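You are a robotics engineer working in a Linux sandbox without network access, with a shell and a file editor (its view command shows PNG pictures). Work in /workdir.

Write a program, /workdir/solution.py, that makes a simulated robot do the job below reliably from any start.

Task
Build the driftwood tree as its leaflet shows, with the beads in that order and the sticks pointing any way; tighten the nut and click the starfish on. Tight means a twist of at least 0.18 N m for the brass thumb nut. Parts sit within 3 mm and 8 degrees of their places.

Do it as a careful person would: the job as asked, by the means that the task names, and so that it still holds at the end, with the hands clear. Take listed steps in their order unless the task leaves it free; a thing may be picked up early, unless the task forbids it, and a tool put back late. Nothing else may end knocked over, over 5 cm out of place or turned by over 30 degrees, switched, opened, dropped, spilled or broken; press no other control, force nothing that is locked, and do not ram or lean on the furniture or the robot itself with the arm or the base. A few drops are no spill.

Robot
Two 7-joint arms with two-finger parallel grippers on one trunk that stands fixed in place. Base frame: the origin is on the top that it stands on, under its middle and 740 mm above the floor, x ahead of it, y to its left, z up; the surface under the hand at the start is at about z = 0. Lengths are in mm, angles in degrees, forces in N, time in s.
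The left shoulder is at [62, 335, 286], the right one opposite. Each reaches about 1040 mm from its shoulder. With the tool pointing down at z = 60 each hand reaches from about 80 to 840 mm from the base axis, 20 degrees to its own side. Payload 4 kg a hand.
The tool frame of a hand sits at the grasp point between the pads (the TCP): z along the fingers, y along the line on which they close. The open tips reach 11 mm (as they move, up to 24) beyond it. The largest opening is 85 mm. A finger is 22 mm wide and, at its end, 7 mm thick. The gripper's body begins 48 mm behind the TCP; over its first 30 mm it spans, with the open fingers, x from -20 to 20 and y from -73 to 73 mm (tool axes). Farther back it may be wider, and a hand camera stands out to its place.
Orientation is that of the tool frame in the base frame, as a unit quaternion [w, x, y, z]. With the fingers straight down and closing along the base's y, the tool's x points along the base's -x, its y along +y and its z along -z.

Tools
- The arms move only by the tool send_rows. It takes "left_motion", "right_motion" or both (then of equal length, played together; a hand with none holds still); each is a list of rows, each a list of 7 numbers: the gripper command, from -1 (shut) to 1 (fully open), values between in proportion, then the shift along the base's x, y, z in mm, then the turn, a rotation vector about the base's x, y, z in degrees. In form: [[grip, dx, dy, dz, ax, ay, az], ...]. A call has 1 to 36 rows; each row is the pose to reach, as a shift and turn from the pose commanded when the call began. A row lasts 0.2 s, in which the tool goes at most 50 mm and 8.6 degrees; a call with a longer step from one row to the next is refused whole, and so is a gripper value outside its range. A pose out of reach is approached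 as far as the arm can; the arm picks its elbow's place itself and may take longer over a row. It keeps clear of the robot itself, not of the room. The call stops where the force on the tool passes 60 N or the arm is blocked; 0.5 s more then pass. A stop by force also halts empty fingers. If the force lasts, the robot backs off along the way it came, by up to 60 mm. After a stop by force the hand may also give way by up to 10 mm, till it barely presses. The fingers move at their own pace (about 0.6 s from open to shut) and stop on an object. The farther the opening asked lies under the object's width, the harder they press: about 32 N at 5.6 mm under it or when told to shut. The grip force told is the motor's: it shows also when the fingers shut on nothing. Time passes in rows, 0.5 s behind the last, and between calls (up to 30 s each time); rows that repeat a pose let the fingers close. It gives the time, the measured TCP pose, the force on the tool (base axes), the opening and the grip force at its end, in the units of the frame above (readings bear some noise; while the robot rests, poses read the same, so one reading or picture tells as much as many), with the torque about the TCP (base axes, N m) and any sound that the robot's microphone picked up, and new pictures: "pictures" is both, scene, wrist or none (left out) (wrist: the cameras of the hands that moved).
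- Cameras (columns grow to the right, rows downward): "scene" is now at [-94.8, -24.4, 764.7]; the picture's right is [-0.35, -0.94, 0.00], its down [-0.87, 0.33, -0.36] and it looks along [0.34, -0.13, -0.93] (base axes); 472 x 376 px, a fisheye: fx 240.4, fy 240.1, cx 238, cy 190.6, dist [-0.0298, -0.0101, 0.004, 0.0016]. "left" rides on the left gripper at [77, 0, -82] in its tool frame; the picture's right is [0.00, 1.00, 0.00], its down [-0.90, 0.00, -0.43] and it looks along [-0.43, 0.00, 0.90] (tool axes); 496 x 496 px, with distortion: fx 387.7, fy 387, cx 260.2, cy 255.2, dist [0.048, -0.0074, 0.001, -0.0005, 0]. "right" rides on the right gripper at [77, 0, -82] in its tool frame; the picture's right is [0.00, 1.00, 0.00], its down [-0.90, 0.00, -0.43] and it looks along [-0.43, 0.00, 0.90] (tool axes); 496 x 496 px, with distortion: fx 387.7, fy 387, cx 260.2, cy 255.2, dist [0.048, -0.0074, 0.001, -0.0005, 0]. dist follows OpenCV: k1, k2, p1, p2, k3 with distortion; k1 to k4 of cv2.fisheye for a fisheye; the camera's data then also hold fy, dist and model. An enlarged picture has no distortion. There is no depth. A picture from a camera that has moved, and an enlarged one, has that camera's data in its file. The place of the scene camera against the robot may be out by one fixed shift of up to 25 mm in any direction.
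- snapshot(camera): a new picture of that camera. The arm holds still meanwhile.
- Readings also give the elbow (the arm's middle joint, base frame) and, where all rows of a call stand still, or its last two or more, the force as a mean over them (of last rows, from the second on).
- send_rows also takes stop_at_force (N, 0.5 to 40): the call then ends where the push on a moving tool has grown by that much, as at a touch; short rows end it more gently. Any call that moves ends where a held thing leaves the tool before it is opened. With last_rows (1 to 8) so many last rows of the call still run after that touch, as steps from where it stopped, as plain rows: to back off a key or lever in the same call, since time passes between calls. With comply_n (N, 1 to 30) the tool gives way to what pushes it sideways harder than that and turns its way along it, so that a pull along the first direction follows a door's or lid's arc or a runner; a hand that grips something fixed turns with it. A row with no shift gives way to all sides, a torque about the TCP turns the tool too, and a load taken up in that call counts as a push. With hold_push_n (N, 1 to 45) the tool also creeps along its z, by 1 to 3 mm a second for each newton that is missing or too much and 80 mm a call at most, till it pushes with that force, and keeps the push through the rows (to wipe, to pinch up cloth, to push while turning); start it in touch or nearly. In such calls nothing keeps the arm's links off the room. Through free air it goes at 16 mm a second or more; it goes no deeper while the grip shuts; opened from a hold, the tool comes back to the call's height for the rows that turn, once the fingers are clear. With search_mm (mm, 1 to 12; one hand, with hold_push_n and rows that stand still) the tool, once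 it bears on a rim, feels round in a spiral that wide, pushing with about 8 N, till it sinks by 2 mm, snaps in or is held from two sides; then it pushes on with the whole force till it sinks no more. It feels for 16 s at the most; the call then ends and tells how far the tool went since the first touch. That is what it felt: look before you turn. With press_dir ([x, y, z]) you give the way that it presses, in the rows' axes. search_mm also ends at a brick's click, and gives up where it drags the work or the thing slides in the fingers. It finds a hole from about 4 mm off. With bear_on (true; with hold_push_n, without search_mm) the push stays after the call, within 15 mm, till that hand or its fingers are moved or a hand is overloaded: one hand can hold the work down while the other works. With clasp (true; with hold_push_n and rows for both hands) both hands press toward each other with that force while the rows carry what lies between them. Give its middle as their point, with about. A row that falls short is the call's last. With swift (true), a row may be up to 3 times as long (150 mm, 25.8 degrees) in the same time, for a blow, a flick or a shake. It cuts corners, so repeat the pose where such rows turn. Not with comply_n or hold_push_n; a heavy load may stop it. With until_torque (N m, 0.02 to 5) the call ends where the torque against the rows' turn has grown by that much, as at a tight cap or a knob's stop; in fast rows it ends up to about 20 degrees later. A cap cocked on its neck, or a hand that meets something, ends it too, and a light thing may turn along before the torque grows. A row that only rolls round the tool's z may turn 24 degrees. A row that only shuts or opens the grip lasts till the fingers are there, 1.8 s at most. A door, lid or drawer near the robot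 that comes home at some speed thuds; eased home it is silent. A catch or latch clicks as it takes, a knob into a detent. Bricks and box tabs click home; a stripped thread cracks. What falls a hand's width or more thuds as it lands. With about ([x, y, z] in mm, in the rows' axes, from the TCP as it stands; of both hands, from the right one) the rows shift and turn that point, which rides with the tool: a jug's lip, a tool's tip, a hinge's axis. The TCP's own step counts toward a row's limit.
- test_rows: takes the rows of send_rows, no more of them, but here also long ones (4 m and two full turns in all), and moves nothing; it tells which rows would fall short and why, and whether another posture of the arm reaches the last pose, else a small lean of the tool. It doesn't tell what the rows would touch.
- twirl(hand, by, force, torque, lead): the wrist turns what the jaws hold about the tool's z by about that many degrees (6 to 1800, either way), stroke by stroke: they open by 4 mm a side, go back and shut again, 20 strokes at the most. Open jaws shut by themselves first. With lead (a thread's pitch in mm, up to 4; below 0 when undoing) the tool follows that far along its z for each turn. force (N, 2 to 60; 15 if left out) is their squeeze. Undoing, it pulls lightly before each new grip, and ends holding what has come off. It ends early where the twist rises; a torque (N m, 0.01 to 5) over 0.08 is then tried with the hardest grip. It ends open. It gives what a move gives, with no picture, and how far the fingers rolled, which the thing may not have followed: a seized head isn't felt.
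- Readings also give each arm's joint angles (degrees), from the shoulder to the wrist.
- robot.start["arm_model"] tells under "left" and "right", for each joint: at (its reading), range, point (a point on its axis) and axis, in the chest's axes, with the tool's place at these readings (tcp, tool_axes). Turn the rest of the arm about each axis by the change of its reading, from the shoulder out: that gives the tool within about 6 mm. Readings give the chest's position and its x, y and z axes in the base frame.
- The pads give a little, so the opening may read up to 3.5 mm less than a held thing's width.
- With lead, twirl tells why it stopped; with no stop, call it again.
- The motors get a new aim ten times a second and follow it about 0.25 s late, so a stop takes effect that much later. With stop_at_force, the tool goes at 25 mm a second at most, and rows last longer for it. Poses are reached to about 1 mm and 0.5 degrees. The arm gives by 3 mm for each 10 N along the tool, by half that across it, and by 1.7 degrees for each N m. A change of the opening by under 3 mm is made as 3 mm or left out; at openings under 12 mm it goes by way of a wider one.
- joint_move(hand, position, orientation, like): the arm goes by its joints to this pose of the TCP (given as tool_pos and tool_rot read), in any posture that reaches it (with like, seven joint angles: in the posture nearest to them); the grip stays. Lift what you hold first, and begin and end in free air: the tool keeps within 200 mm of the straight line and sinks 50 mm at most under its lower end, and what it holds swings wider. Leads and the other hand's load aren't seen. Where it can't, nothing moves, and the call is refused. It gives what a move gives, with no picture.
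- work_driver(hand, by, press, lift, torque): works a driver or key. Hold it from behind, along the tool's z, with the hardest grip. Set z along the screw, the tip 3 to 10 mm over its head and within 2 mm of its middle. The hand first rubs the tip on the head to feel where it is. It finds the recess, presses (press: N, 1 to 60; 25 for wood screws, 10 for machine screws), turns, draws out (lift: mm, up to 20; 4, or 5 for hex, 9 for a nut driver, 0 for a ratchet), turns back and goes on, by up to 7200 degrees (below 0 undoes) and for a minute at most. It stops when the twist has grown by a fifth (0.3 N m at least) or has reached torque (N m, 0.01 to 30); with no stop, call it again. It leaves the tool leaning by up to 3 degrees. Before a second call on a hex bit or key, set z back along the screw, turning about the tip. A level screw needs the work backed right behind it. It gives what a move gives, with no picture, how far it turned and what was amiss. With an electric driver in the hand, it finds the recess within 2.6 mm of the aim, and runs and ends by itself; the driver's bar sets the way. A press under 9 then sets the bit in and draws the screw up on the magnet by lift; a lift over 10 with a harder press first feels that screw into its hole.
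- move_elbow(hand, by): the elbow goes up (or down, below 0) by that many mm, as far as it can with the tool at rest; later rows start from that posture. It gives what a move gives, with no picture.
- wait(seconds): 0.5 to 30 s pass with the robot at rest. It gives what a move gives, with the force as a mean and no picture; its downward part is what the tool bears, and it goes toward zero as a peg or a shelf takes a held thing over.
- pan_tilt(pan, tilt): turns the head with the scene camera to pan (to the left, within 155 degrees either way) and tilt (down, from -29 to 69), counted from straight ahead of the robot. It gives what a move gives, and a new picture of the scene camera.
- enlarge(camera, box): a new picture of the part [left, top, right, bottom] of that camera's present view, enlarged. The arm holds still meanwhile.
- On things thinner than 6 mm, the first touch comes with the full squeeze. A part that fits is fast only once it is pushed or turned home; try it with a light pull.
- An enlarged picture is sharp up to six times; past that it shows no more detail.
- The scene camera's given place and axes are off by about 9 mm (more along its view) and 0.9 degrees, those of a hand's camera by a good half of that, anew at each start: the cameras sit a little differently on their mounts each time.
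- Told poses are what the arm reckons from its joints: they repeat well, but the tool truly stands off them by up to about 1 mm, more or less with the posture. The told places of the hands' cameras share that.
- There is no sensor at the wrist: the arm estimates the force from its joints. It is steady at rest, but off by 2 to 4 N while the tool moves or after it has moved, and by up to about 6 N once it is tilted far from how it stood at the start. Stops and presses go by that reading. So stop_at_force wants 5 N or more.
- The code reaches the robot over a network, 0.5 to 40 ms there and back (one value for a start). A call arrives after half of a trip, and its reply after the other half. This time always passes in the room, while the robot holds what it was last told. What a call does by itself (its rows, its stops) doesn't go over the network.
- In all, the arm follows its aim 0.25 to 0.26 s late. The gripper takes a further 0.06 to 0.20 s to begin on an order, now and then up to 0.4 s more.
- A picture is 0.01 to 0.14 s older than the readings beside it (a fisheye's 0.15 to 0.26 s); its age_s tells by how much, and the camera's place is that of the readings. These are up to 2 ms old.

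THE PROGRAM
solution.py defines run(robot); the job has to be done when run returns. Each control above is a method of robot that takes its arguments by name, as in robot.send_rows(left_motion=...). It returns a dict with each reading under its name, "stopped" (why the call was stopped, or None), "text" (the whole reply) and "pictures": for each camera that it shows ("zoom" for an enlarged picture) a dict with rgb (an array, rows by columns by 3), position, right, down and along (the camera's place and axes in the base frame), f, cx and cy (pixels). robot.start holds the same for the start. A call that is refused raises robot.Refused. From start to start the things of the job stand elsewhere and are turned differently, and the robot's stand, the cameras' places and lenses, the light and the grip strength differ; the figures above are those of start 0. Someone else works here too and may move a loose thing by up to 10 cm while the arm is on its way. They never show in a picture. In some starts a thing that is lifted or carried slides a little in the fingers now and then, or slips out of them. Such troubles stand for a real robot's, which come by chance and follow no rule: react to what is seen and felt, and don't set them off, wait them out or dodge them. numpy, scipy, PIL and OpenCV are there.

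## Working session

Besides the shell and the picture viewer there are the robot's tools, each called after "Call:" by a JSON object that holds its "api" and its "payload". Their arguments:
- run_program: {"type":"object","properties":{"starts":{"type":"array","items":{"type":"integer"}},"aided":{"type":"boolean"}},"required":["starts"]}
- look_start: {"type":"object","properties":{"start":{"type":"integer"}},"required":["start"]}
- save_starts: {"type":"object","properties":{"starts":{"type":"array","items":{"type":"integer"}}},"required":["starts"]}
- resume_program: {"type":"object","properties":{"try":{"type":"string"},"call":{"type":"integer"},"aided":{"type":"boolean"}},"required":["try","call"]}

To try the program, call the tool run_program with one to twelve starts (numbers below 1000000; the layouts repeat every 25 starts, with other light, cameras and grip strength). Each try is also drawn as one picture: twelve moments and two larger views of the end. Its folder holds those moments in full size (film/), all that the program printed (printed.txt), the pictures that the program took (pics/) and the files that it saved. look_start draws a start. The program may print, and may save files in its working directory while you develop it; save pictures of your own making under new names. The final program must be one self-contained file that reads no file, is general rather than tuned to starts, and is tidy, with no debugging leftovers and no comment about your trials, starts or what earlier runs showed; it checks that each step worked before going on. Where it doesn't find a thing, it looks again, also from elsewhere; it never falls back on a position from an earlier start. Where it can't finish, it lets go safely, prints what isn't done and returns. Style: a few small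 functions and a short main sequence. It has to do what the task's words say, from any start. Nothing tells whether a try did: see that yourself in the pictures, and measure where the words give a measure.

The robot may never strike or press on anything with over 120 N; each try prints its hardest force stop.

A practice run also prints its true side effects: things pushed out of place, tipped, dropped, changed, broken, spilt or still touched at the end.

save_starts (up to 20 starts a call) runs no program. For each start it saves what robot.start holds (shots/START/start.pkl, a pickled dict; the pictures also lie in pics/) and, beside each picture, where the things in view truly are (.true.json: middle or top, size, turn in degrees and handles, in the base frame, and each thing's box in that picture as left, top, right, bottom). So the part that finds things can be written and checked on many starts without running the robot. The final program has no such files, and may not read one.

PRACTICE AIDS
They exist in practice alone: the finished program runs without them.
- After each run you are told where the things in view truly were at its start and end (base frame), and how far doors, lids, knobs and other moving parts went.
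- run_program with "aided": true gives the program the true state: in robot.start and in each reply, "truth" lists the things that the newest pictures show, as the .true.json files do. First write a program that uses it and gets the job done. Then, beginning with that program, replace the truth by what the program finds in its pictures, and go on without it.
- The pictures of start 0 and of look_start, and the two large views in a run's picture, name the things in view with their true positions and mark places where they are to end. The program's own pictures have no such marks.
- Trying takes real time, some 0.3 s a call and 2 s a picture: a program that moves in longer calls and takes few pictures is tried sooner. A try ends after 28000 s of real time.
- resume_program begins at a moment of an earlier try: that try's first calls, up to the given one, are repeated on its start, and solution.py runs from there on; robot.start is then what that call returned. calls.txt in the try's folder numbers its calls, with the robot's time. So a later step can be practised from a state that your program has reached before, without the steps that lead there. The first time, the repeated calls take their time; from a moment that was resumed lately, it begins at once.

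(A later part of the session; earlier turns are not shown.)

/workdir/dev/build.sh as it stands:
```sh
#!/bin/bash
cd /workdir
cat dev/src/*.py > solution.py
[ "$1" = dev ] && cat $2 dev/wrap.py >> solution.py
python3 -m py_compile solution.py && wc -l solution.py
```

```bash
cd /workdir; wc -l dev/src/*.py; dev/build.sh dev; python3 -c "import ast;ast.parse(open('solution.py').read())"; ls dev
```

```text
   84 dev/src/a_head.py
  107 dev/src/b_view.py
  123 dev/src/c_find.py
   77 dev/src/d_table.py
  179 dev/src/e_plan.py
  120 dev/src/f_hand.py
  108 dev/src/g_bench.py
  372 dev/src/h_steps.py
   24 dev/src/z_run.py
 1194 total
1244 solution.py
base.py
build.sh
col.py
ctx.sh
data.py
e1.py
e2.py
e3.py
e4.py
e_probe.py
e_star.py
ed.py
lm.py
m.png
m2.png
m_a.png
m_b.png
m_c.png
m_d.png
mont.py
pm.py
show.py
slides.py
slips.py
src
src_029
src_033
t_cal.py
t_find.py
t_find2.py
t_hole.py
t_len.py
t_plan.py
t_state.py
t_stock.py
t_swivel.py
t_table.py
t_top.py
t_x.py
tab.py
v2.py
wrap.py
x.sh
x_jm.py
x_nut.py
x_nut2.py
x_star0.py
x_star1.py
x_star2.py
x_star3.py
x_star4.py
x_star5.py
x_star6.py
```

```bash
cd /workdir; cat dev/src/a_head.py dev/src/b_view.py dev/src/c_find.py
```

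```text
"""Builds the driftwood tree: sticks and beads down the rod, the nut tight, the starfish on top.

Lengths are in mm, angles in degrees, places in the base frame. A heading is the level direction
in which the hand camera stands off the fingers; a tilt leans the fingers that way.
"""
from collections import namedtuple
from contextlib import suppress
from itertools import accumulate, product

import cv2
import numpy as np
from scipy import ndimage
from scipy.optimize import least_squares
from scipy.spatial.transform import Rotation

# The kit. A tint is [log(red / green), log(blue / green)], less that of the table top.
Part = namedtuple("Part", "name tint length width height")
TABLE, WOOD, STONE, COLLAR = (0, 0), (0.24, -0.19), (0.22, -0.20), (0.30, -0.25)
BRASS, CORAL = (0.43, -1.14), (0.70, -0.59)
STICKS = [Part(name + " stick", WOOD, length, 28, 16) for name, length in (
    ("longest", 225), ("long", 196), ("longish", 166),
    ("shortish", 133), ("short", 106), ("shortest", 75))]
SOME_STICK = Part("stick", WOOD, 0, 28, 16)  # one whose length cannot be told
BEADS = [Part(name + " bead", tint, 24, 24, 12) for name, tint in (
    ("green", (-0.41, -0.43)), ("blue", (-0.30, 0.44)), ("white", (0.13, -0.11)),
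    ("brown", (0.64, -0.47)), ("teal", (-0.61, -0.08)))]
NUT = Part("nut", BRASS, 27, 27, 11)
STAR = Part("starfish", CORAL, 80, 35, 24)  # placed and gripped at the tips of its two legs
STAR_MIDDLE, STAR_MOUTH, STAR_LEAN = -19.5, np.array([14.5, 0, 12]), 97  # as it lies, from there along its heading
FOOT_SIDE, FOOT_TOP, COLLAR_TOP, ROD_TOP, ROD_RADIUS = 125, 28, 44, 227, 3
THREAD_START, STAR_TOP = 206, 278  # how far the nut slides down, and how high the starfish stands
LEAFLET_WIDTH, LEAFLET_DEPTH, LEAFLET_TOP = 420, 193, 265

UP = np.array([0.0, 0.0, 1.0])
Place = namedtuple("Place", "xy heading")


class Setback(Exception):
    """A step did not work out; it may when tried again."""


# ---------------------------------------------------------------- geometry

def turn(axis, angle):
    """The rotation matrix about a base axis, or a stack of them."""
    skew, angle = np.cross(np.eye(3), np.eye(3)["xyz".index(axis)]), np.radians(angle)[..., None, None]
    return np.eye(3) + np.sin(angle) * skew + (1 - np.cos(angle)) * (skew @ skew)


def attitude(heading, tilt):
    """The tool's axes at a heading and a tilt from straight down."""
    return turn("z", heading) @ turn("y", -tilt) @ np.diag([1.0, -1.0, -1.0])


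def unit(heading):
    angle = np.radians(heading)
    return np.stack([np.cos(angle), np.sin(angle)], axis=-1)


def bearing(vector):
    return float(np.degrees(np.arctan2(vector[1], vector[0])))


def wrap(angle, period=360):
    return (angle + period / 2) % period - period / 2


def at_height(xy, z):
    return np.array([xy[0], xy[1], z], float)


def apart(a, b):
    return np.linalg.norm(np.asarray(a) - np.asarray(b), axis=-1)


def corners(xy, heading, length, width):
    along, across = unit(heading) * length / 2, unit(heading + 90) * width / 2
    return xy + np.array([along + across, along - across, -along - across, -along + across])


def finger_reach(opening):
    """How far the finger tips stand out beyond the TCP."""
    return np.sqrt(57 ** 2 - (opening / 2 - 6) ** 2) - 33


# ---------------------------------------------------------------- pictures

def log_colours(rgb):
    """Per pixel: log(red / green), log(blue / green) and log brightness."""
    logs = np.log(cv2.GaussianBlur(rgb.astype(np.float32), (0, 0), 0.6) + 4)
    return np.dstack([logs[..., 0] - logs[..., 1], logs[..., 2] - logs[..., 1], logs.mean(axis=2)])


def table_tint(pictures):
    """The table's colour in one camera's pictures: it is the bluest large area."""
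    tints = np.concatenate([log_colours(p["rgb"])[::4, ::4, :2].reshape(-1, 2) for p in pictures])
    blueness = tints[:, 1] - tints[:, 0]
    tint = np.median(tints[blueness > np.percentile(blueness, 80)], axis=0)
    for _ in range(3):
        tint = np.median(tints[apart(tints, tint) < 0.07], axis=0)
    return tint


class View:
    """A hand camera's picture with the tool's pose; mount is the camera's shift and turn."""

    def __init__(self, picture, pose, opening, tint=(0, 0), mount=np.zeros(6)):
        self.picture, self.pose, self.opening = picture, pose, opening
        self.adjust(tint, mount)

    def adjust(self, tint, mount):
        told = np.column_stack([self.picture[k] for k in ("right", "down", "along")])
        self.origin = self.picture["position"] + told @ mount[:3]
        self.axes = told @ Rotation.from_rotvec(mount[3:], degrees=True).as_matrix()
        self.tint = np.float32([*tint, 0])
        return self

    def pixel(self, points):
        camera, local = self.picture, (points - self.origin) @ self.axes
        depth = np.maximum(local[..., 2], 1)
        x, y = np.clip(local[..., 0] / depth, -1.2, 1.2), np.clip(local[..., 1] / depth, -1.2, 1.2)
        k1, k2, p1, p2 = camera.get("dist", np.zeros(4))[:4]
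        r2 = x * x + y * y
        gain = 1 + k1 * r2 + k2 * r2 * r2 + 2 * p1 * y + 2 * p2 * x
        return np.stack([camera["cx"] + camera["f"] * (x * gain + p2 * r2),
                         camera["cy"] + camera.get("fy", camera["f"]) * (y * gain + p1 * r2)], axis=-1)

    def slide(self, point, z):
        """The point at height z on the line of sight through the given one."""
        return self.origin + (point - self.origin) * (z - self.origin[2]) / (point[2] - self.origin[2])

    def behind_fingers(self, points):
        position, axes = self.pose
        eye, rays = (self.origin - position) @ axes, (points - self.origin) @ axes
        hidden = False
        for face in (12, -12):
            hit = eye + rays * ((face - eye[0]) / np.minimum(rays[..., :1], -1e-3))
            hidden |= (hit[..., 2] < finger_reach(self.opening) + 4) & (abs(hit[..., 1]) > self.opening / 2 - 2)
        return hidden

    def colours(self, points):
        """Tint and brightness at a grid of points; NaN where the picture does not reach."""
        pixels = self.pixel(points).astype(np.float32)
        return cv2.remap(log_colours(self.picture["rgb"]) - self.tint, pixels, None, cv2.INTER_LINEAR,
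                         borderValue=(np.nan,) * 3)


class Patch:
    """What a view shows of a level square, as if from straight above; rows run along x."""

    def __init__(self, view, centre, half, step, fingers=False):
        ticks = np.arange(-half, half + step / 2, step)
        self.view, self.step, self.z = view, step, centre[2]
        self.corner = centre[:2] + ticks[0]
        points = np.stack(np.meshgrid(ticks, ticks, [0], indexing="ij"), axis=-1)[:, :, 0] + centre
        self.colours = view.colours(points)
        self.seen = np.isfinite(self.colours[..., 0]) & (fingers | ~view.behind_fingers(points))
        self.colours[~self.seen] = np.nan
        self.tint, self.light = self.colours[..., :2], self.colours[..., 2]

    def like(self, tint, tolerance):
        return apart(self.tint, tint) < tolerance

    def xy(self, cell):
        return self.corner + self.step * np.asarray(cell, float)

    def sample(self, layer, xy):
        cells = np.clip(np.rint((xy - self.corner) / self.step).astype(int), 0, len(layer) - 1)
        return layer[cells[..., 0], cells[..., 1]]

    def smooth(self, layer, sigma):
        return cv2.GaussianBlur(np.float32(layer), (0, 0), sigma / self.step)

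    def offsets(self, half):
        """The level offsets of the cells of a template."""
        count = int(half / self.step)
        return np.moveaxis(np.mgrid[-count:count + 1, -count:count + 1], 0, -1) * self.step

    def peak(self, score):
        """Where a score is highest, to a fraction of a cell, and its value there."""
        row, column = np.unravel_index(np.argmax(score[1:-1, 1:-1]), np.subtract(score.shape, 2))
        near = score[row:row + 3, column:column + 3]
        nudge = [(a - c) / min(2 * (a - 2 * b + c), -1e-9) for a, b, c in (near[:, 1], near[1])]
        return self.xy(np.array([row, column]) + 1 + np.clip(nudge, -1, 1)), float(near[1, 1])


def template_score(layer, inside, outside):
    """At each cell: the layer's mean under one mask less its mean under the other."""
    kernel = inside / inside.sum() - outside / outside.sum()
    return cv2.filter2D(np.float32(layer), -1, np.float32(kernel), borderType=cv2.BORDER_REPLICATE)


# ---------------------------------------------------------------- finding the parts

RING = unit(np.arange(0, 360, 30))


def dark_spots(patch):
    """Middles of spots of a hole's size that are darker than nearly all their rim."""
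    light = patch.smooth(np.nan_to_num(patch.light), 1.2)
    rim = np.sort([ndimage.shift(light, -7.5 * way / patch.step, order=0) for way in RING], axis=0)
    contrast = np.where(patch.smooth(patch.seen, 2) > 0.98, rim[2] - light, 0)
    peaks = (contrast > 0.3) & (contrast == ndimage.maximum_filter(contrast, int(9 / patch.step)))
    for cell in np.argwhere(peaks):
        around = patch.xy(cell) + patch.offsets(5.5)
        shade = patch.sample(light, around)
        weight = np.clip((shade.min() + np.median(shade[0])) / 2 - shade, 0, 0.15) + 1e-9
        yield (around * weight[..., None]).sum(axis=(0, 1)) / weight.sum()


def measure_stick(patch, hole):
    """The heading of the stick round a hole, and the length that each end in sight gives."""
    headings, steps = np.arange(0, 360, 3), np.arange(8, 130.0)
    rays = hole + unit(headings)[:, None] * steps[:, None]
    tints = patch.sample(patch.tint, rays)
    wood = ndimage.binary_closing(apart(tints, WOOD) < np.minimum(apart(tints, TABLE), 0.2), np.ones((1, 5)), border_value=1)
    runs = np.cumprod(wood, axis=1).sum(axis=1)
    spans = runs + np.roll(runs, len(runs) // 2) + 2 * steps[0]
    best = int(np.argmax(ndimage.gaussian_filter1d(spans.astype(float), 1, mode="wrap")))
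    if spans[best] < 55 or not 20 < spans[(best + len(runs) // 4) % len(runs)] < 42:
        return None
    body = np.vstack([ray[:run] for ray, run in zip(rays, runs)]) - hole
    body = body[abs(body @ unit(headings[best] + 90)) < 20]
    heading = bearing(np.linalg.eigh(body.T @ body)[1][:, 1])
    ridge = hole + np.outer(np.r_[-28:-7, 8:29], unit(heading))
    flanks = ridge + np.multiply.outer([[-27, -22, -17], [17, 22, 27]], unit(heading + 90))[:, :, None]
    free = patch.sample(patch.like(TABLE, 0.14), flanks).any(axis=1).mean(axis=1)
    if free.min() < 0.6 or not np.std(patch.sample(patch.light, ridge)) < 0.22:
        return None
    ends = [best, (best + len(runs) // 2) % len(runs)]
    beyond = [hole + np.outer(runs[end] + steps[0] + [6, 10], unit(headings[end])) for end in ends]
    clear = [patch.sample(patch.like(TABLE, 0.14), points).all() for points in beyond]
    return heading, 2 * (runs[ends][clear] + steps[0])


def tinted_like(part, tint):
    return apart(part.tint, tint) < 0.05 + 0.17 * np.hypot(*part.tint)


def name_part(patch, hole):
    """The part that a hole belongs to, its heading, and whether one end alone told its length."""
    rim = patch.sample(patch.colours, hole + 7.5 * RING)
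    colour = np.median(rim, axis=0)
    tint, strength = colour[:2], np.hypot(*colour[:2])
    if not (apart(rim[:, :2], tint) < 0.08 + 0.2 * strength).sum() >= 9:
        return None
    stick = measure_stick(patch, hole) if apart(tint, WOOD) < 0.08 else None
    if stick:
        heading, lengths = stick
        fitting = [s for s in STICKS if len(lengths) and np.ptp(lengths) < 30 and abs(s.length - lengths.mean()) < 13]
        return (fitting + [SOME_STICK])[0], heading, len(lengths) < 2
    around = patch.sample(patch.colours, hole + np.vstack([radius * RING for radius in range(17, 30, 3)]))
    part, table = min(BEADS + [NUT], key=lambda p: apart(p.tint, tint)), apart(around[:, :2], TABLE) < 0.14
    alike = apart(around * [1, 1, 0.3], colour * [1, 1, 0.3]) < 0.05 + 0.4 * strength
    joined = ~table & (alike | (apart(around[:, :2], CORAL) < 0.25))
    if table.mean() < 0.55 or joined.mean() > 0.09 or not tinted_like(part, tint):
        return None
    return (part, 0, False) if strength > 0.3 or colour[2] > np.median(around[table, 2]) + 0.25 else None


def find_star(patch):
    """The starfish's place, with the heading in which its socket points, if it is in sight."""
    labels, count = ndimage.label(ndimage.binary_fill_holes(patch.like(CORAL, 0.3)))
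    brass = patch.xy(np.argwhere(patch.tint[..., 1] - 0.6 * patch.tint[..., 0] < -0.95)) if count else []
    for label in 1 + np.flatnonzero(abs(np.bincount(labels.ravel())[1:] * patch.step ** 2 - 1000) < 350):
        cells = patch.xy(np.argwhere(labels == label))
        middle = cells.mean(axis=0)
        spokes, socket = (cells - middle) @ [1, 1j], brass[abs(apart(brass, middle) - 28) < 12]
        arms = (spokes ** 5 / np.maximum(abs(spokes), 1) ** 3).sum() / (abs(spokes) ** 2).sum()
        if abs(arms) > 0.2 and len(socket) * patch.step ** 2 > 40:
            rough = bearing(np.median(socket, axis=0) - middle)
            heading = rough + wrap(np.degrees(np.angle(arms)) / 5 + 180 - rough, 72)
            return Place(middle - STAR_MIDDLE * unit(heading), heading)
    return None


def find_parts(view, xy, half, step):
    """What lies on the table round xy: for each find the part, its place and whether it is in doubt."""
    patch = Patch(view, at_height(xy, 12), half, step)
    for hole in dark_spots(patch):
        named = name_part(patch, hole)
        if named:
            part, heading, doubt = named
            yield part, Place(view.slide(at_height(hole, patch.z), part.height - 1)[:2], heading), doubt
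    star = find_star(patch)
    if star:
        yield STAR, star, False


def find_rod_tip(view, xy, half):
    """The middle of the rod's top near xy, or None: the round end of a brass bar of its width."""
    patch = Patch(view, at_height(xy, ROD_TOP - 1), half, 0.15, fingers=True)
    brassy = np.nan_to_num(np.clip((-patch.tint[..., 1] - 0.3) / 0.3, 0, 1))
    tail = view.slide(at_height(xy, ROD_TOP - 13), patch.z)[:2] - xy
    offsets = patch.offsets(12)
    along = offsets @ tail / (tail @ tail)
    off_axis = apart(offsets, np.clip(along, 0, 1)[..., None] * tail)
    edge, ahead = np.clip((ROD_RADIUS - off_axis) / patch.step + 0.5, 0, 1), along < 1
    rough, score = patch.peak(template_score(brassy, edge * ahead, (1 - edge) * ahead * (off_axis < 5)))
    return rough if score > 0.5 else None



def find_rings(view, centre, radii):
    """The middle of round edges of these radii near a point at their height, or None."""
    patch = Patch(view, centre, max(radii) + 9, 0.15, fingers=True)
    along_x, along_y = np.gradient(patch.smooth(np.nan_to_num(patch.colours), 0.2), patch.step, axis=(0, 1))
    edges, offsets = ((along_x + 1j * along_y) ** 2).sum(axis=2), patch.offsets(max(radii) + 1) @ [1, 1j]
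    edges /= abs(edges) + 0.15 ** 2
    weight = sum(np.exp(-((abs(offsets) - radius) / 0.25) ** 2) for radius in radii)
    kernel = weight * np.exp(2j * np.angle(offsets)) / weight.sum()
    xy, score = patch.peak(sum(cv2.filter2D(np.float32(side(edges)), -1, np.float32(side(kernel)))
                               for side in (np.real, np.imag)))
    return xy if score > 0.35 else None
```

```bash
cd /workdir; cat dev/src/d_table.py dev/src/e_plan.py dev/src/f_hand.py
```

```text
# ---------------------------------------------------------------- finding the larger things

MAP_MIDDLE, MAP_HALF, MAP_STEP = np.array([400.0, -100.0]), 840, 3
MAP_CELLS = 2 * MAP_HALF // MAP_STEP + 1


def map_cells(xy):
    return np.clip(np.rint((xy - MAP_MIDDLE + MAP_HALF) / MAP_STEP), 0, MAP_CELLS - 1).astype(np.int32)


def map_mask(outline):
    return cv2.fillConvexPoly(np.zeros((MAP_CELLS,) * 2, np.uint8), map_cells(outline)[:, ::-1].copy(), 1) > 0


def overlay(views, z):
    return [Patch(view, at_height(MAP_MIDDLE, z), MAP_HALF, MAP_STEP) for view in views]


def match_shape(patch, layer, headings, shape):
    """Score and place of the best fit; shape(along, across) gives the masks inside and outside."""
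    offsets, fits = patch.offsets(250), []
    for heading in headings:
        xy, score = patch.peak(template_score(layer, *shape(offsets @ unit(heading), offsets @ unit(heading + 90))))
        fits.append((score, Place(xy, heading)))
    return max(fits, key=lambda fit: fit[0])


def find_foot(views):
    def square(along, across):
        out = np.maximum(abs(along), abs(across)) - FOOT_SIDE / 2
        return (out < 0) & (out > -35), (out > 3) & (out < 25)

    patches = overlay(views, FOOT_TOP)
    stone = sum(p.like(STONE, 0.15) for p in patches) / np.maximum(sum(p.seen for p in patches), 1)
    table = np.any([p.like(TABLE, 0.12) for p in patches], axis=0)
    score, place = match_shape(patches[0], np.where(table, 0, 0.5 + stone / 2), range(0, 90, 6), square)
    return place if score > 0.5 else None


def largest_area(mask):
    labels, _ = ndimage.label(mask)
    return labels == 1 + np.argmax(np.bincount(labels.ravel(), minlength=2)[1:])


def find_stray(views, part, known):
    """The place of something of a part's colour that is not known, such as that part on its edge."""
    patches = overlay(views, 15)
    alike = sum(tinted_like(part, p.tint) for p in patches) > np.maximum(0.6 * sum(p.seen for p in patches), 1)
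    cells = patches[0].xy(np.argwhere(largest_area(alike & np.all([b.distance > 6 for b in known], axis=0))))
    if len(cells) * MAP_STEP ** 2 < part.length * part.width / 12:
        return None
    return Place(cells.mean(axis=0), bearing(np.linalg.eigh(np.cov(cells.T))[1][:, 1]))


def map_table(views):
    """Two masks of the map's cells: the table top, and what on it is covered in every view."""
    bare = ndimage.binary_opening(np.any([p.like(TABLE, 0.13) for p in overlay(views, 0)], axis=0), np.ones((3, 3)))
    largest = np.uint8(largest_area(bare))
    top = cv2.fillConvexPoly(largest, cv2.convexHull(cv2.findNonZero(largest)), 1) > 0
    return top, ndimage.binary_opening(top & ~bare, np.ones((4, 4)))


def find_leaflets(views, covered):
    """The places of the leaflets that stand like tents at the back of the table."""
    def front_edge(along, across):
        out = np.maximum(-along, abs(across) - LEAFLET_WIDTH / 2)
        return (out < 0) & (along < 50), (out > 0) & (out < 20) & (along < 50)

    patch, rest, places = overlay(views[:1], 0)[0], np.uint8(covered), []
    while True:
        score, edge = match_shape(patch, rest, range(-30, 31, 2), front_edge)
        if score < 0.6:
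            return places
        places.append(Place(edge.xy + unit(edge.heading) * (LEAFLET_DEPTH / 2 - 4), edge.heading))
        rest[map_mask(corners(*places[-1], 2 * LEAFLET_DEPTH, LEAFLET_WIDTH))] = 0


# ---------------------------------------------------------------- planning

SHOULDER, UPPER_ARM, FOREARM, HAND_LENGTH, ARM_RADIUS = np.array([62.0, 335.0, 286.0]), 421, 314, 310, 55
CAMERA_PLACE, CAMERA_AXES = np.array([77, 0, -82]), np.array([[0, 1, 0], [-0.903, 0, -0.43], [-0.43, 0, 0.903]])
JOINT_SIGNS = {1: np.array([-1, 1, 1, 1, 1, 1, 1]), -1: np.array([1, 1, -1, 1, -1, 1, -1])}
JOINT_LIMITS = np.array([175, 126, 175, 145, 130, 117, 175])
SWIVELS = np.arange(-75, 76, 15)
BOWS = np.random.default_rng(0).normal(size=(300, 7)) * np.outer(np.linspace(0, 1, 300), [1, 1, 1, 1, 0, 1, 0])
TRAVEL = 360      # height of the TCP on the way from one place to another
KNEE = 150        # on this last stretch down, the hand may come in at a slant
THREAD_TILT = 50  # so the rod passes the camera, which then looks down through a held part's hole
Posture = namedtuple("Posture", "position axes joints")
Arm = namedtuple("Arm", "position axes joints points motion")
Stance = namedtuple("Stance", "cost hand heading tilt position top")


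def normalise(vectors):
    return vectors / np.linalg.norm(vectors, axis=-1, keepdims=True)


def ball_joint(rotation):
    """The three angles of a shoulder or wrist that give a rotation."""
    return np.degrees([np.arctan2(rotation[..., 1, 2], rotation[..., 0, 2]),
                       np.arccos(np.clip(rotation[..., 2, 2], -1, 1)),
                       np.arctan2(rotation[..., 2, 1], -rotation[..., 2, 0])])


def solve_arm(side, wrist, axes, swivel):
    """Joint angles for places of the wrist, tool axes and swivels of the elbow from on top."""
    shoulder, swivel = SHOULDER * [1, side, 1], np.radians(swivel)[..., None]
    span, way = apart(wrist, shoulder)[..., None], normalise(wrist - shoulder)
    high = normalise(UP - way[..., 2:] * way)
    out = high * np.cos(swivel) + np.cross(way, high) * np.sin(swivel)
    ahead = np.clip((UPPER_ARM ** 2 - FOREARM ** 2 + span ** 2) / (2 * span * UPPER_ARM), -1, 1)
    upper, hinge = way * ahead + out * np.sqrt(1 - ahead ** 2), np.cross(out, way)
    fore = normalise(wrist - shoulder - UPPER_ARM * upper)
    upper_axes, fore_axes = (np.stack([np.cross(hinge, link), hinge, link], axis=-1) for link in (upper, fore))
    pan, lean, roll = ball_joint(upper_axes)
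    back, bend = abs(pan) + abs(roll) > 180, np.degrees(np.arccos(np.clip((upper * fore).sum(axis=-1), -1, 1)))
    joints = [wrap(pan + 180 * back), np.where(back, -lean, lean), wrap(roll + 180 * back), bend,
              *ball_joint(np.swapaxes(fore_axes, -1, -2) @ axes * [-1, -1, 1])]
    return np.stack(joints, axis=-1) * JOINT_SIGNS[side]


def follow_arm(side, joints):
    """For joint angles: the tool's pose, points along the arm, and the tool's motion by each joint."""
    angles = np.moveaxis(joints * JOINT_SIGNS[side], -1, 0)
    links = list(accumulate(map(turn, "zyzyzyz", angles), np.matmul))
    shoulder, axes = SHOULDER * [1, side, 1], links[6] * [-1, -1, 1]
    elbow = shoulder + UPPER_ARM * links[2][..., 2]
    wrist = elbow + FOREARM * links[3][..., 2]
    position = wrist + HAND_LENGTH * axes[..., 2]
    points = [elbow + (end - elbow) * share for end, shares in ((wrist, (0, 0.25, 0.5, 0.75)), (shoulder, (0.2, 0.35)))
              for share in shares]
    hinges = np.stack([link[..., 2 - k % 2] for k, link in enumerate(links)], axis=-2) * JOINT_SIGNS[side][:, None]
    levers = np.stack([position - centre for centre in [shoulder] * 3 + [elbow] + [wrist] * 3], axis=-2)
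    motion = np.concatenate([np.cross(hinges, levers), hinges], axis=-1)
    return Arm(position, axes, joints, np.stack(points, axis=-2), motion)


def steer(side, arm, position, axes):
    """The arm after the least turn of its joints that takes the tool to a pose near by, as rows do."""
    error = np.concatenate([position - arm.position, np.cross(arm.axes, axes, axis=-2).sum(axis=-1) / 2], axis=-1)
    square = np.swapaxes(arm.motion, -1, -2) @ arm.motion + 1e-6 * np.eye(6)
    return follow_arm(side, arm.joints + np.degrees(arm.motion @ np.linalg.solve(square, error[..., None]))[..., 0])


def joint_margin(joints):
    """Degrees to spare before a limit, a straight elbow or a straight wrist."""
    spare = (JOINT_LIMITS - abs(joints)).min(axis=-1)
    return np.minimum.reduce([spare, joints[..., 3] - 15, joints[..., 5] - 10])


def hand_spheres(opening):
    """The hand as spheres in the tool frame: rows of x, y, z and radius."""
    half, tip = opening / 2, finger_reach(opening)
    left = np.array([[6, half + 4, tip - 5, 5], [-6, half + 4, tip - 5, 5], [4, half + 6, tip - 20, 8],
                     [-4, half + 6, tip - 20, 8], [0, half + 10, -16, 13], [0, 0.4 * half + 32, -52, 23],
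                     [0, 22, -75, 25], [-40, 3, -95, 21], [82, 18, -97, 24], [45, 12, -150, 42]])
    middle = [[0, 0, -105, 42]] + [[0, 0, z, 49] for z in (-160, -210, -260, -310)]
    return np.vstack([left, left * [1, -1, 1, 1], middle])


class Block:
    """Something in the way: an outline or a mask of the map's cells, between two heights."""

    def __init__(self, shape, top, bottom=-np.inf):
        mask = shape if shape.dtype == bool else map_mask(shape)
        self.distance = MAP_STEP * cv2.distanceTransform(np.uint8(~mask), cv2.DIST_L2, 5).clip(0, 999)
        self.top, self.bottom = top, bottom


def post(xy, radius, *heights):
    return Block(xy + radius * unit(np.arange(0, 360, 15)), *heights)


ROBOT = [post((-10, 0), 55, 900)] + [
    post(SHOULDER[:2] * [1, side], *size) for side in (1, -1) for size in ((55, 400), (75, 350, 220))]
TABLE_TOP = Block(np.ones((MAP_CELLS,) * 2, bool), 30)
BEHIND = Block(corners(np.array([-300, 0]), 0, 300, 2000), np.inf)
OTHER_ARM = {side: [post(SHOULDER[:2] * [1, -side], 75, 800, 220),
                    Block(corners(np.array([-230, -400 * side]), 0, 400, 800), np.inf, 400)] for side in (1, -1)}


def clearance(blocks, centres, radii):
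    """The least gap between the blocks and spheres listed along the last axis."""
    cells, z = map_cells(centres[..., :2]), centres[..., 2]
    gaps = [np.hypot(b.distance[cells[..., 0], cells[..., 1]], z - z.clip(b.bottom, b.top)) for b in blocks]
    return (np.min(gaps, axis=0) - radii).min(axis=-1)


def penalty(spare, scale):
    return np.where(spare > 0, np.exp(-np.maximum(spare, 0) / scale), np.inf)


def grasp_point(part, tilt):
    """Where the middle of a held part's underside is in the tool frame; the fingers just clear the table."""
    off_middle = 11 * tilt / THREAD_TILT
    lift = (3.5 if part is NUT else 1.2) + (11 - abs(off_middle)) * np.sin(np.radians(abs(tilt)))
    return np.array([-off_middle, 0, finger_reach(part.width - 2)]) - lift * (UP @ attitude(0, tilt))


def spine(part, middle, headings):
    """Points along a level part, at places and headings."""
    along = unit(headings)[..., None, :] * np.linspace(-0.5, 0.5, 11)[:, None] * (part.length - part.width)
    return middle[..., None, :] + along @ np.eye(2, 3)


def room_for(blocks, part, middle, headings):
    return clearance(blocks, spine(part, middle, headings), part.width / 2 + 3)


def hand_gap(blocks, spheres, places, axes):
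    return clearance(blocks, places[..., None, :] + spheres[:, :3] @ np.swapaxes(axes, -1, -2), spheres[:, 3])


def find_stance(hand, blocks, target, headings, tilt, point=np.zeros(3), openings=(85, 85), bias=0, swerve=(0, 0)):
    """The easiest posture in which a point of the tool comes down on a target, from above or by a swerve."""
    headings, blocks = np.asarray(headings, float), blocks + OTHER_ARM[hand.side]
    axes = attitude(headings, tilt)
    position = target - axes @ point
    places = np.linspace(np.maximum(position, [-np.inf, -np.inf, TRAVEL]), position, 8)
    places[..., :2] += np.minimum((places - position)[..., 2:] / KNEE, 1) * swerve
    gap = np.minimum(hand_gap(blocks, hand_spheres(openings[0]), places[:-1], axes).min(axis=0),
                     hand_gap(blocks, hand_spheres(openings[1]), position, axes))
    failures = sum((abs(wrap(headings - old.heading)) < 40) & (apart(position, old.position) < 40) for old in hand.shunned)
    bias = bias + np.minimum(2 * penalty(gap, 8) + 0.3 * penalty(gap, 30), 10 + 10 * penalty(gap + 8, 4)) + 0.6 * failures ** 2
    top = solve_arm(hand.side, (places[0] - HAND_LENGTH * axes[..., 2])[:, None], axes[:, None], SWIVELS)
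    arms = list(accumulate(places[1:], lambda arm, place: steer(hand.side, arm, place[:, None], axes[:, None]),
                           initial=follow_arm(hand.side, top)))
    joints, points = np.array([arm.joints for arm in arms]), np.array([arm.points for arm in arms])
    cost = (bias[:, None] + penalty(joint_margin(joints).min(axis=0), 12) + (SWIVELS / 150) ** 2
            + penalty(45 - abs(np.diff(joints, axis=0)).max(axis=(0, -1)), 10)
            + penalty(clearance(blocks, points, ARM_RADIUS).min(axis=0), 30)
            + abs(top - hand.joints)[..., 3:].max(axis=-1) / 500)
    best, swivel = np.unravel_index(np.argmin(cost), cost.shape)
    return Stance(cost[best, swivel], hand, headings[best], tilt, position[best],
                  Posture(places[0, best], axes[best], top[best, swivel]))


def hopping_way(hand, blocks, goal):
    """Postures on the way to a goal: all joints turn evenly, some in a bow that keeps hand and load clear."""
    spheres = hand_spheres(hand.opening)
    if hand.load:
        part, point, _, origin = hand.load
        load = point + spine(part, np.zeros(3), 0) @ attitude(0, origin.tilt)
        spheres = np.vstack([spheres, np.c_[load, np.full(len(load), part.width)]])
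    share, blocks = np.linspace(0, 1, 15)[1:-1, None], blocks + OTHER_ARM[hand.side] + [TABLE_TOP]
    for bows in (20 * BOWS, 45 * BOWS, 80 * BOWS):
        joints = hand.joints + share * (goal.joints - hand.joints) + np.sin(np.pi * share) * bows[:, None]
        places, axes, _, points, _ = follow_arm(hand.side, joints)
        gap = np.minimum(hand_gap(blocks + [BEHIND], spheres, places, axes), clearance(blocks, points, ARM_RADIUS - 15))
        cost = (penalty(gap, 25) + penalty(joint_margin(joints), 4)).sum(axis=1) + apart(bows, 0) / 100
        if cost.min() < np.inf:
            best = np.argmin(cost)
            return [Posture(*posture) for posture in zip(places[best], axes[best], joints[best])]
    raise Setback("the arm finds no free way")


# ---------------------------------------------------------------- the hands

class Hand:
    """One arm with its gripper and camera."""

    def __init__(self, robot, name):
        self.robot, self.name, self.side = robot, name, 1 if name == "left" else -1
        self.tint, self.mount = TABLE, np.zeros(6)
        self.grip, self.load, self.parked, self.shunned = 1.0, None, False, []
        self.heard = ""
        self.note(robot.start)
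        self.shaft = self.position[:2]  # where it last was at travel height

    def note(self, reply):
        w, x, y, z = reply[self.name + "_tool_rot"]
        self.axes = Rotation.from_quat([x, y, z, w]).as_matrix()
        self.position, self.joints, self.force, self.opening = (
            np.array(reply[f"{self.name}_{key}"], float)
            for key in ("tool_pos", "joint angles", "wrist_force", "gripper_width"))
        self.aim = self.position, self.axes
        self.heard += str(reply.get("heard", ""))

    def do(self, control, **arguments):
        try:
            reply = getattr(self.robot, control)(**arguments)
        except self.robot.Refused as refusal:
            raise Setback(f"{control} was refused: {refusal}") from None
        self.note(reply)
        if self.load and self.opening < self.load.part.width - 8:
            self.load = None
            raise Setback("it slipped out of the fingers")
        return reply

    def send(self, steps, **options):
        return self.do("send_rows", **{self.name + "_motion": [[self.grip, *map(float, s)] for s in steps]}, **options)

    def line_to(self, position, axes):
        way = np.r_[position - self.aim[0], Rotation.from_matrix(axes @ self.aim[1].T).as_rotvec(degrees=True)]
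        count = 1 + int(max(np.linalg.norm(way[:3]) / 30, np.linalg.norm(way[3:]) / 7))
        return np.outer(np.arange(1, count + 1) / count, way)

    def arrive(self, reply, position, axes):
        if reply["stopped"] or apart(position, self.position) > 5:
            raise Setback(f"the {self.name} arm did not get through ({reply['stopped'] or 'out of reach'})")
        self.aim = position, axes

    def move(self, position, axes=None):
        """Goes straight to a pose through free air."""
        axes = self.aim[1] if axes is None else axes
        self.arrive(self.send(self.line_to(position, axes)), position, axes)

    def lower(self, position, force):
        """Goes down to a place, unless a force stops it twice; tells how far above the place it ends."""
        axes = self.aim[1]
        for _ in range(2):
            if not self.send(self.line_to(position, axes), stop_at_force=force)["stopped"]:
                self.aim = position, axes
                break
        return self.position[2] - position[2]

    def set_opening(self, width):
        self.grip, aim = float(min(width / 42.5 - 1, 1)), self.aim
        self.send(np.zeros((1, 6)))
        self.aim = aim

    def let_go(self, play):
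        self.load = None
        self.set_opening(self.opening + 2 + play)

    def twirl(self, angle, torque):
        """Turns the nut between the fingers; tells why that ended early, if it did."""
        reason = self.do("twirl", hand=self.name, by=angle, lead=0.5, torque=torque)["stopped"] or ""
        self.grip = float(self.opening / 42.5 - 1)
        if "nothing" in reason:
            raise Setback("the fingers did not close on the nut")
        return reason

    def rise(self):
        """Goes back up the way it came down, as far as the arm reaches."""
        if self.position[2] < TRAVEL - 10:
            steps = self.line_to(at_height(self.shaft, TRAVEL), self.aim[1])
            steps[:, :2] = steps[-1, :2] * np.minimum(steps[:, 2:3] / KNEE, 1)
            if self.send(steps)["stopped"]:
                raise Setback(f"the {self.name} hand is caught")

    def hop(self, posture):
        position, axes, joints = posture
        quaternion = np.roll(Rotation.from_matrix(axes).as_quat(), 1)
        self.arrive(self.do("joint_move", hand=self.name, position=position.tolist(),
                            orientation=quaternion.tolist(), like=joints.tolist()), position, axes)
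        self.shaft = position[:2]

    def swing(self, goal, blocks):
        """Goes by the joints, at travel height, to a posture; in short hops with a load, or where it must."""
        self.rise()
        if self.load and goal is self.load.origin.top:
            return None
        if not self.load and self.position[2] > TRAVEL - 40:
            with suppress(Setback):
                return self.hop(goal)
        for posture in hopping_way(self, blocks, goal):
            if abs(posture.joints - self.joints).max() > 25:
                self.hop(posture)
        self.hop(goal)

    def look(self, centre=None, half=0):
        """A view from here; with a centre, one enlarged to about half mm round it."""
        if centre is None:
            return self.view(self.robot.snapshot(camera=self.name)["pictures"][self.name])
        lens, origin = self.robot.start["pictures"][self.name], self.position + self.axes @ CAMERA_PLACE
        whole = self.view({**lens, "position": origin, **dict(zip(("right", "down", "along"), CAMERA_AXES @ self.axes.T))})
        size = np.clip(half * lens["f"] / apart(centre, origin), 42, 240)
        middle = np.clip(whole.pixel(centre), size, len(lens["rgb"]) - 1 - size)
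        box = [int(edge) for edge in (*(middle - size), *(middle + size))]
        return self.view(self.robot.enlarge(camera=self.name, box=box)["pictures"]["zoom"])

    def view(self, picture):
        return View(picture, (self.position, self.axes), self.opening, self.tint, self.mount)
```

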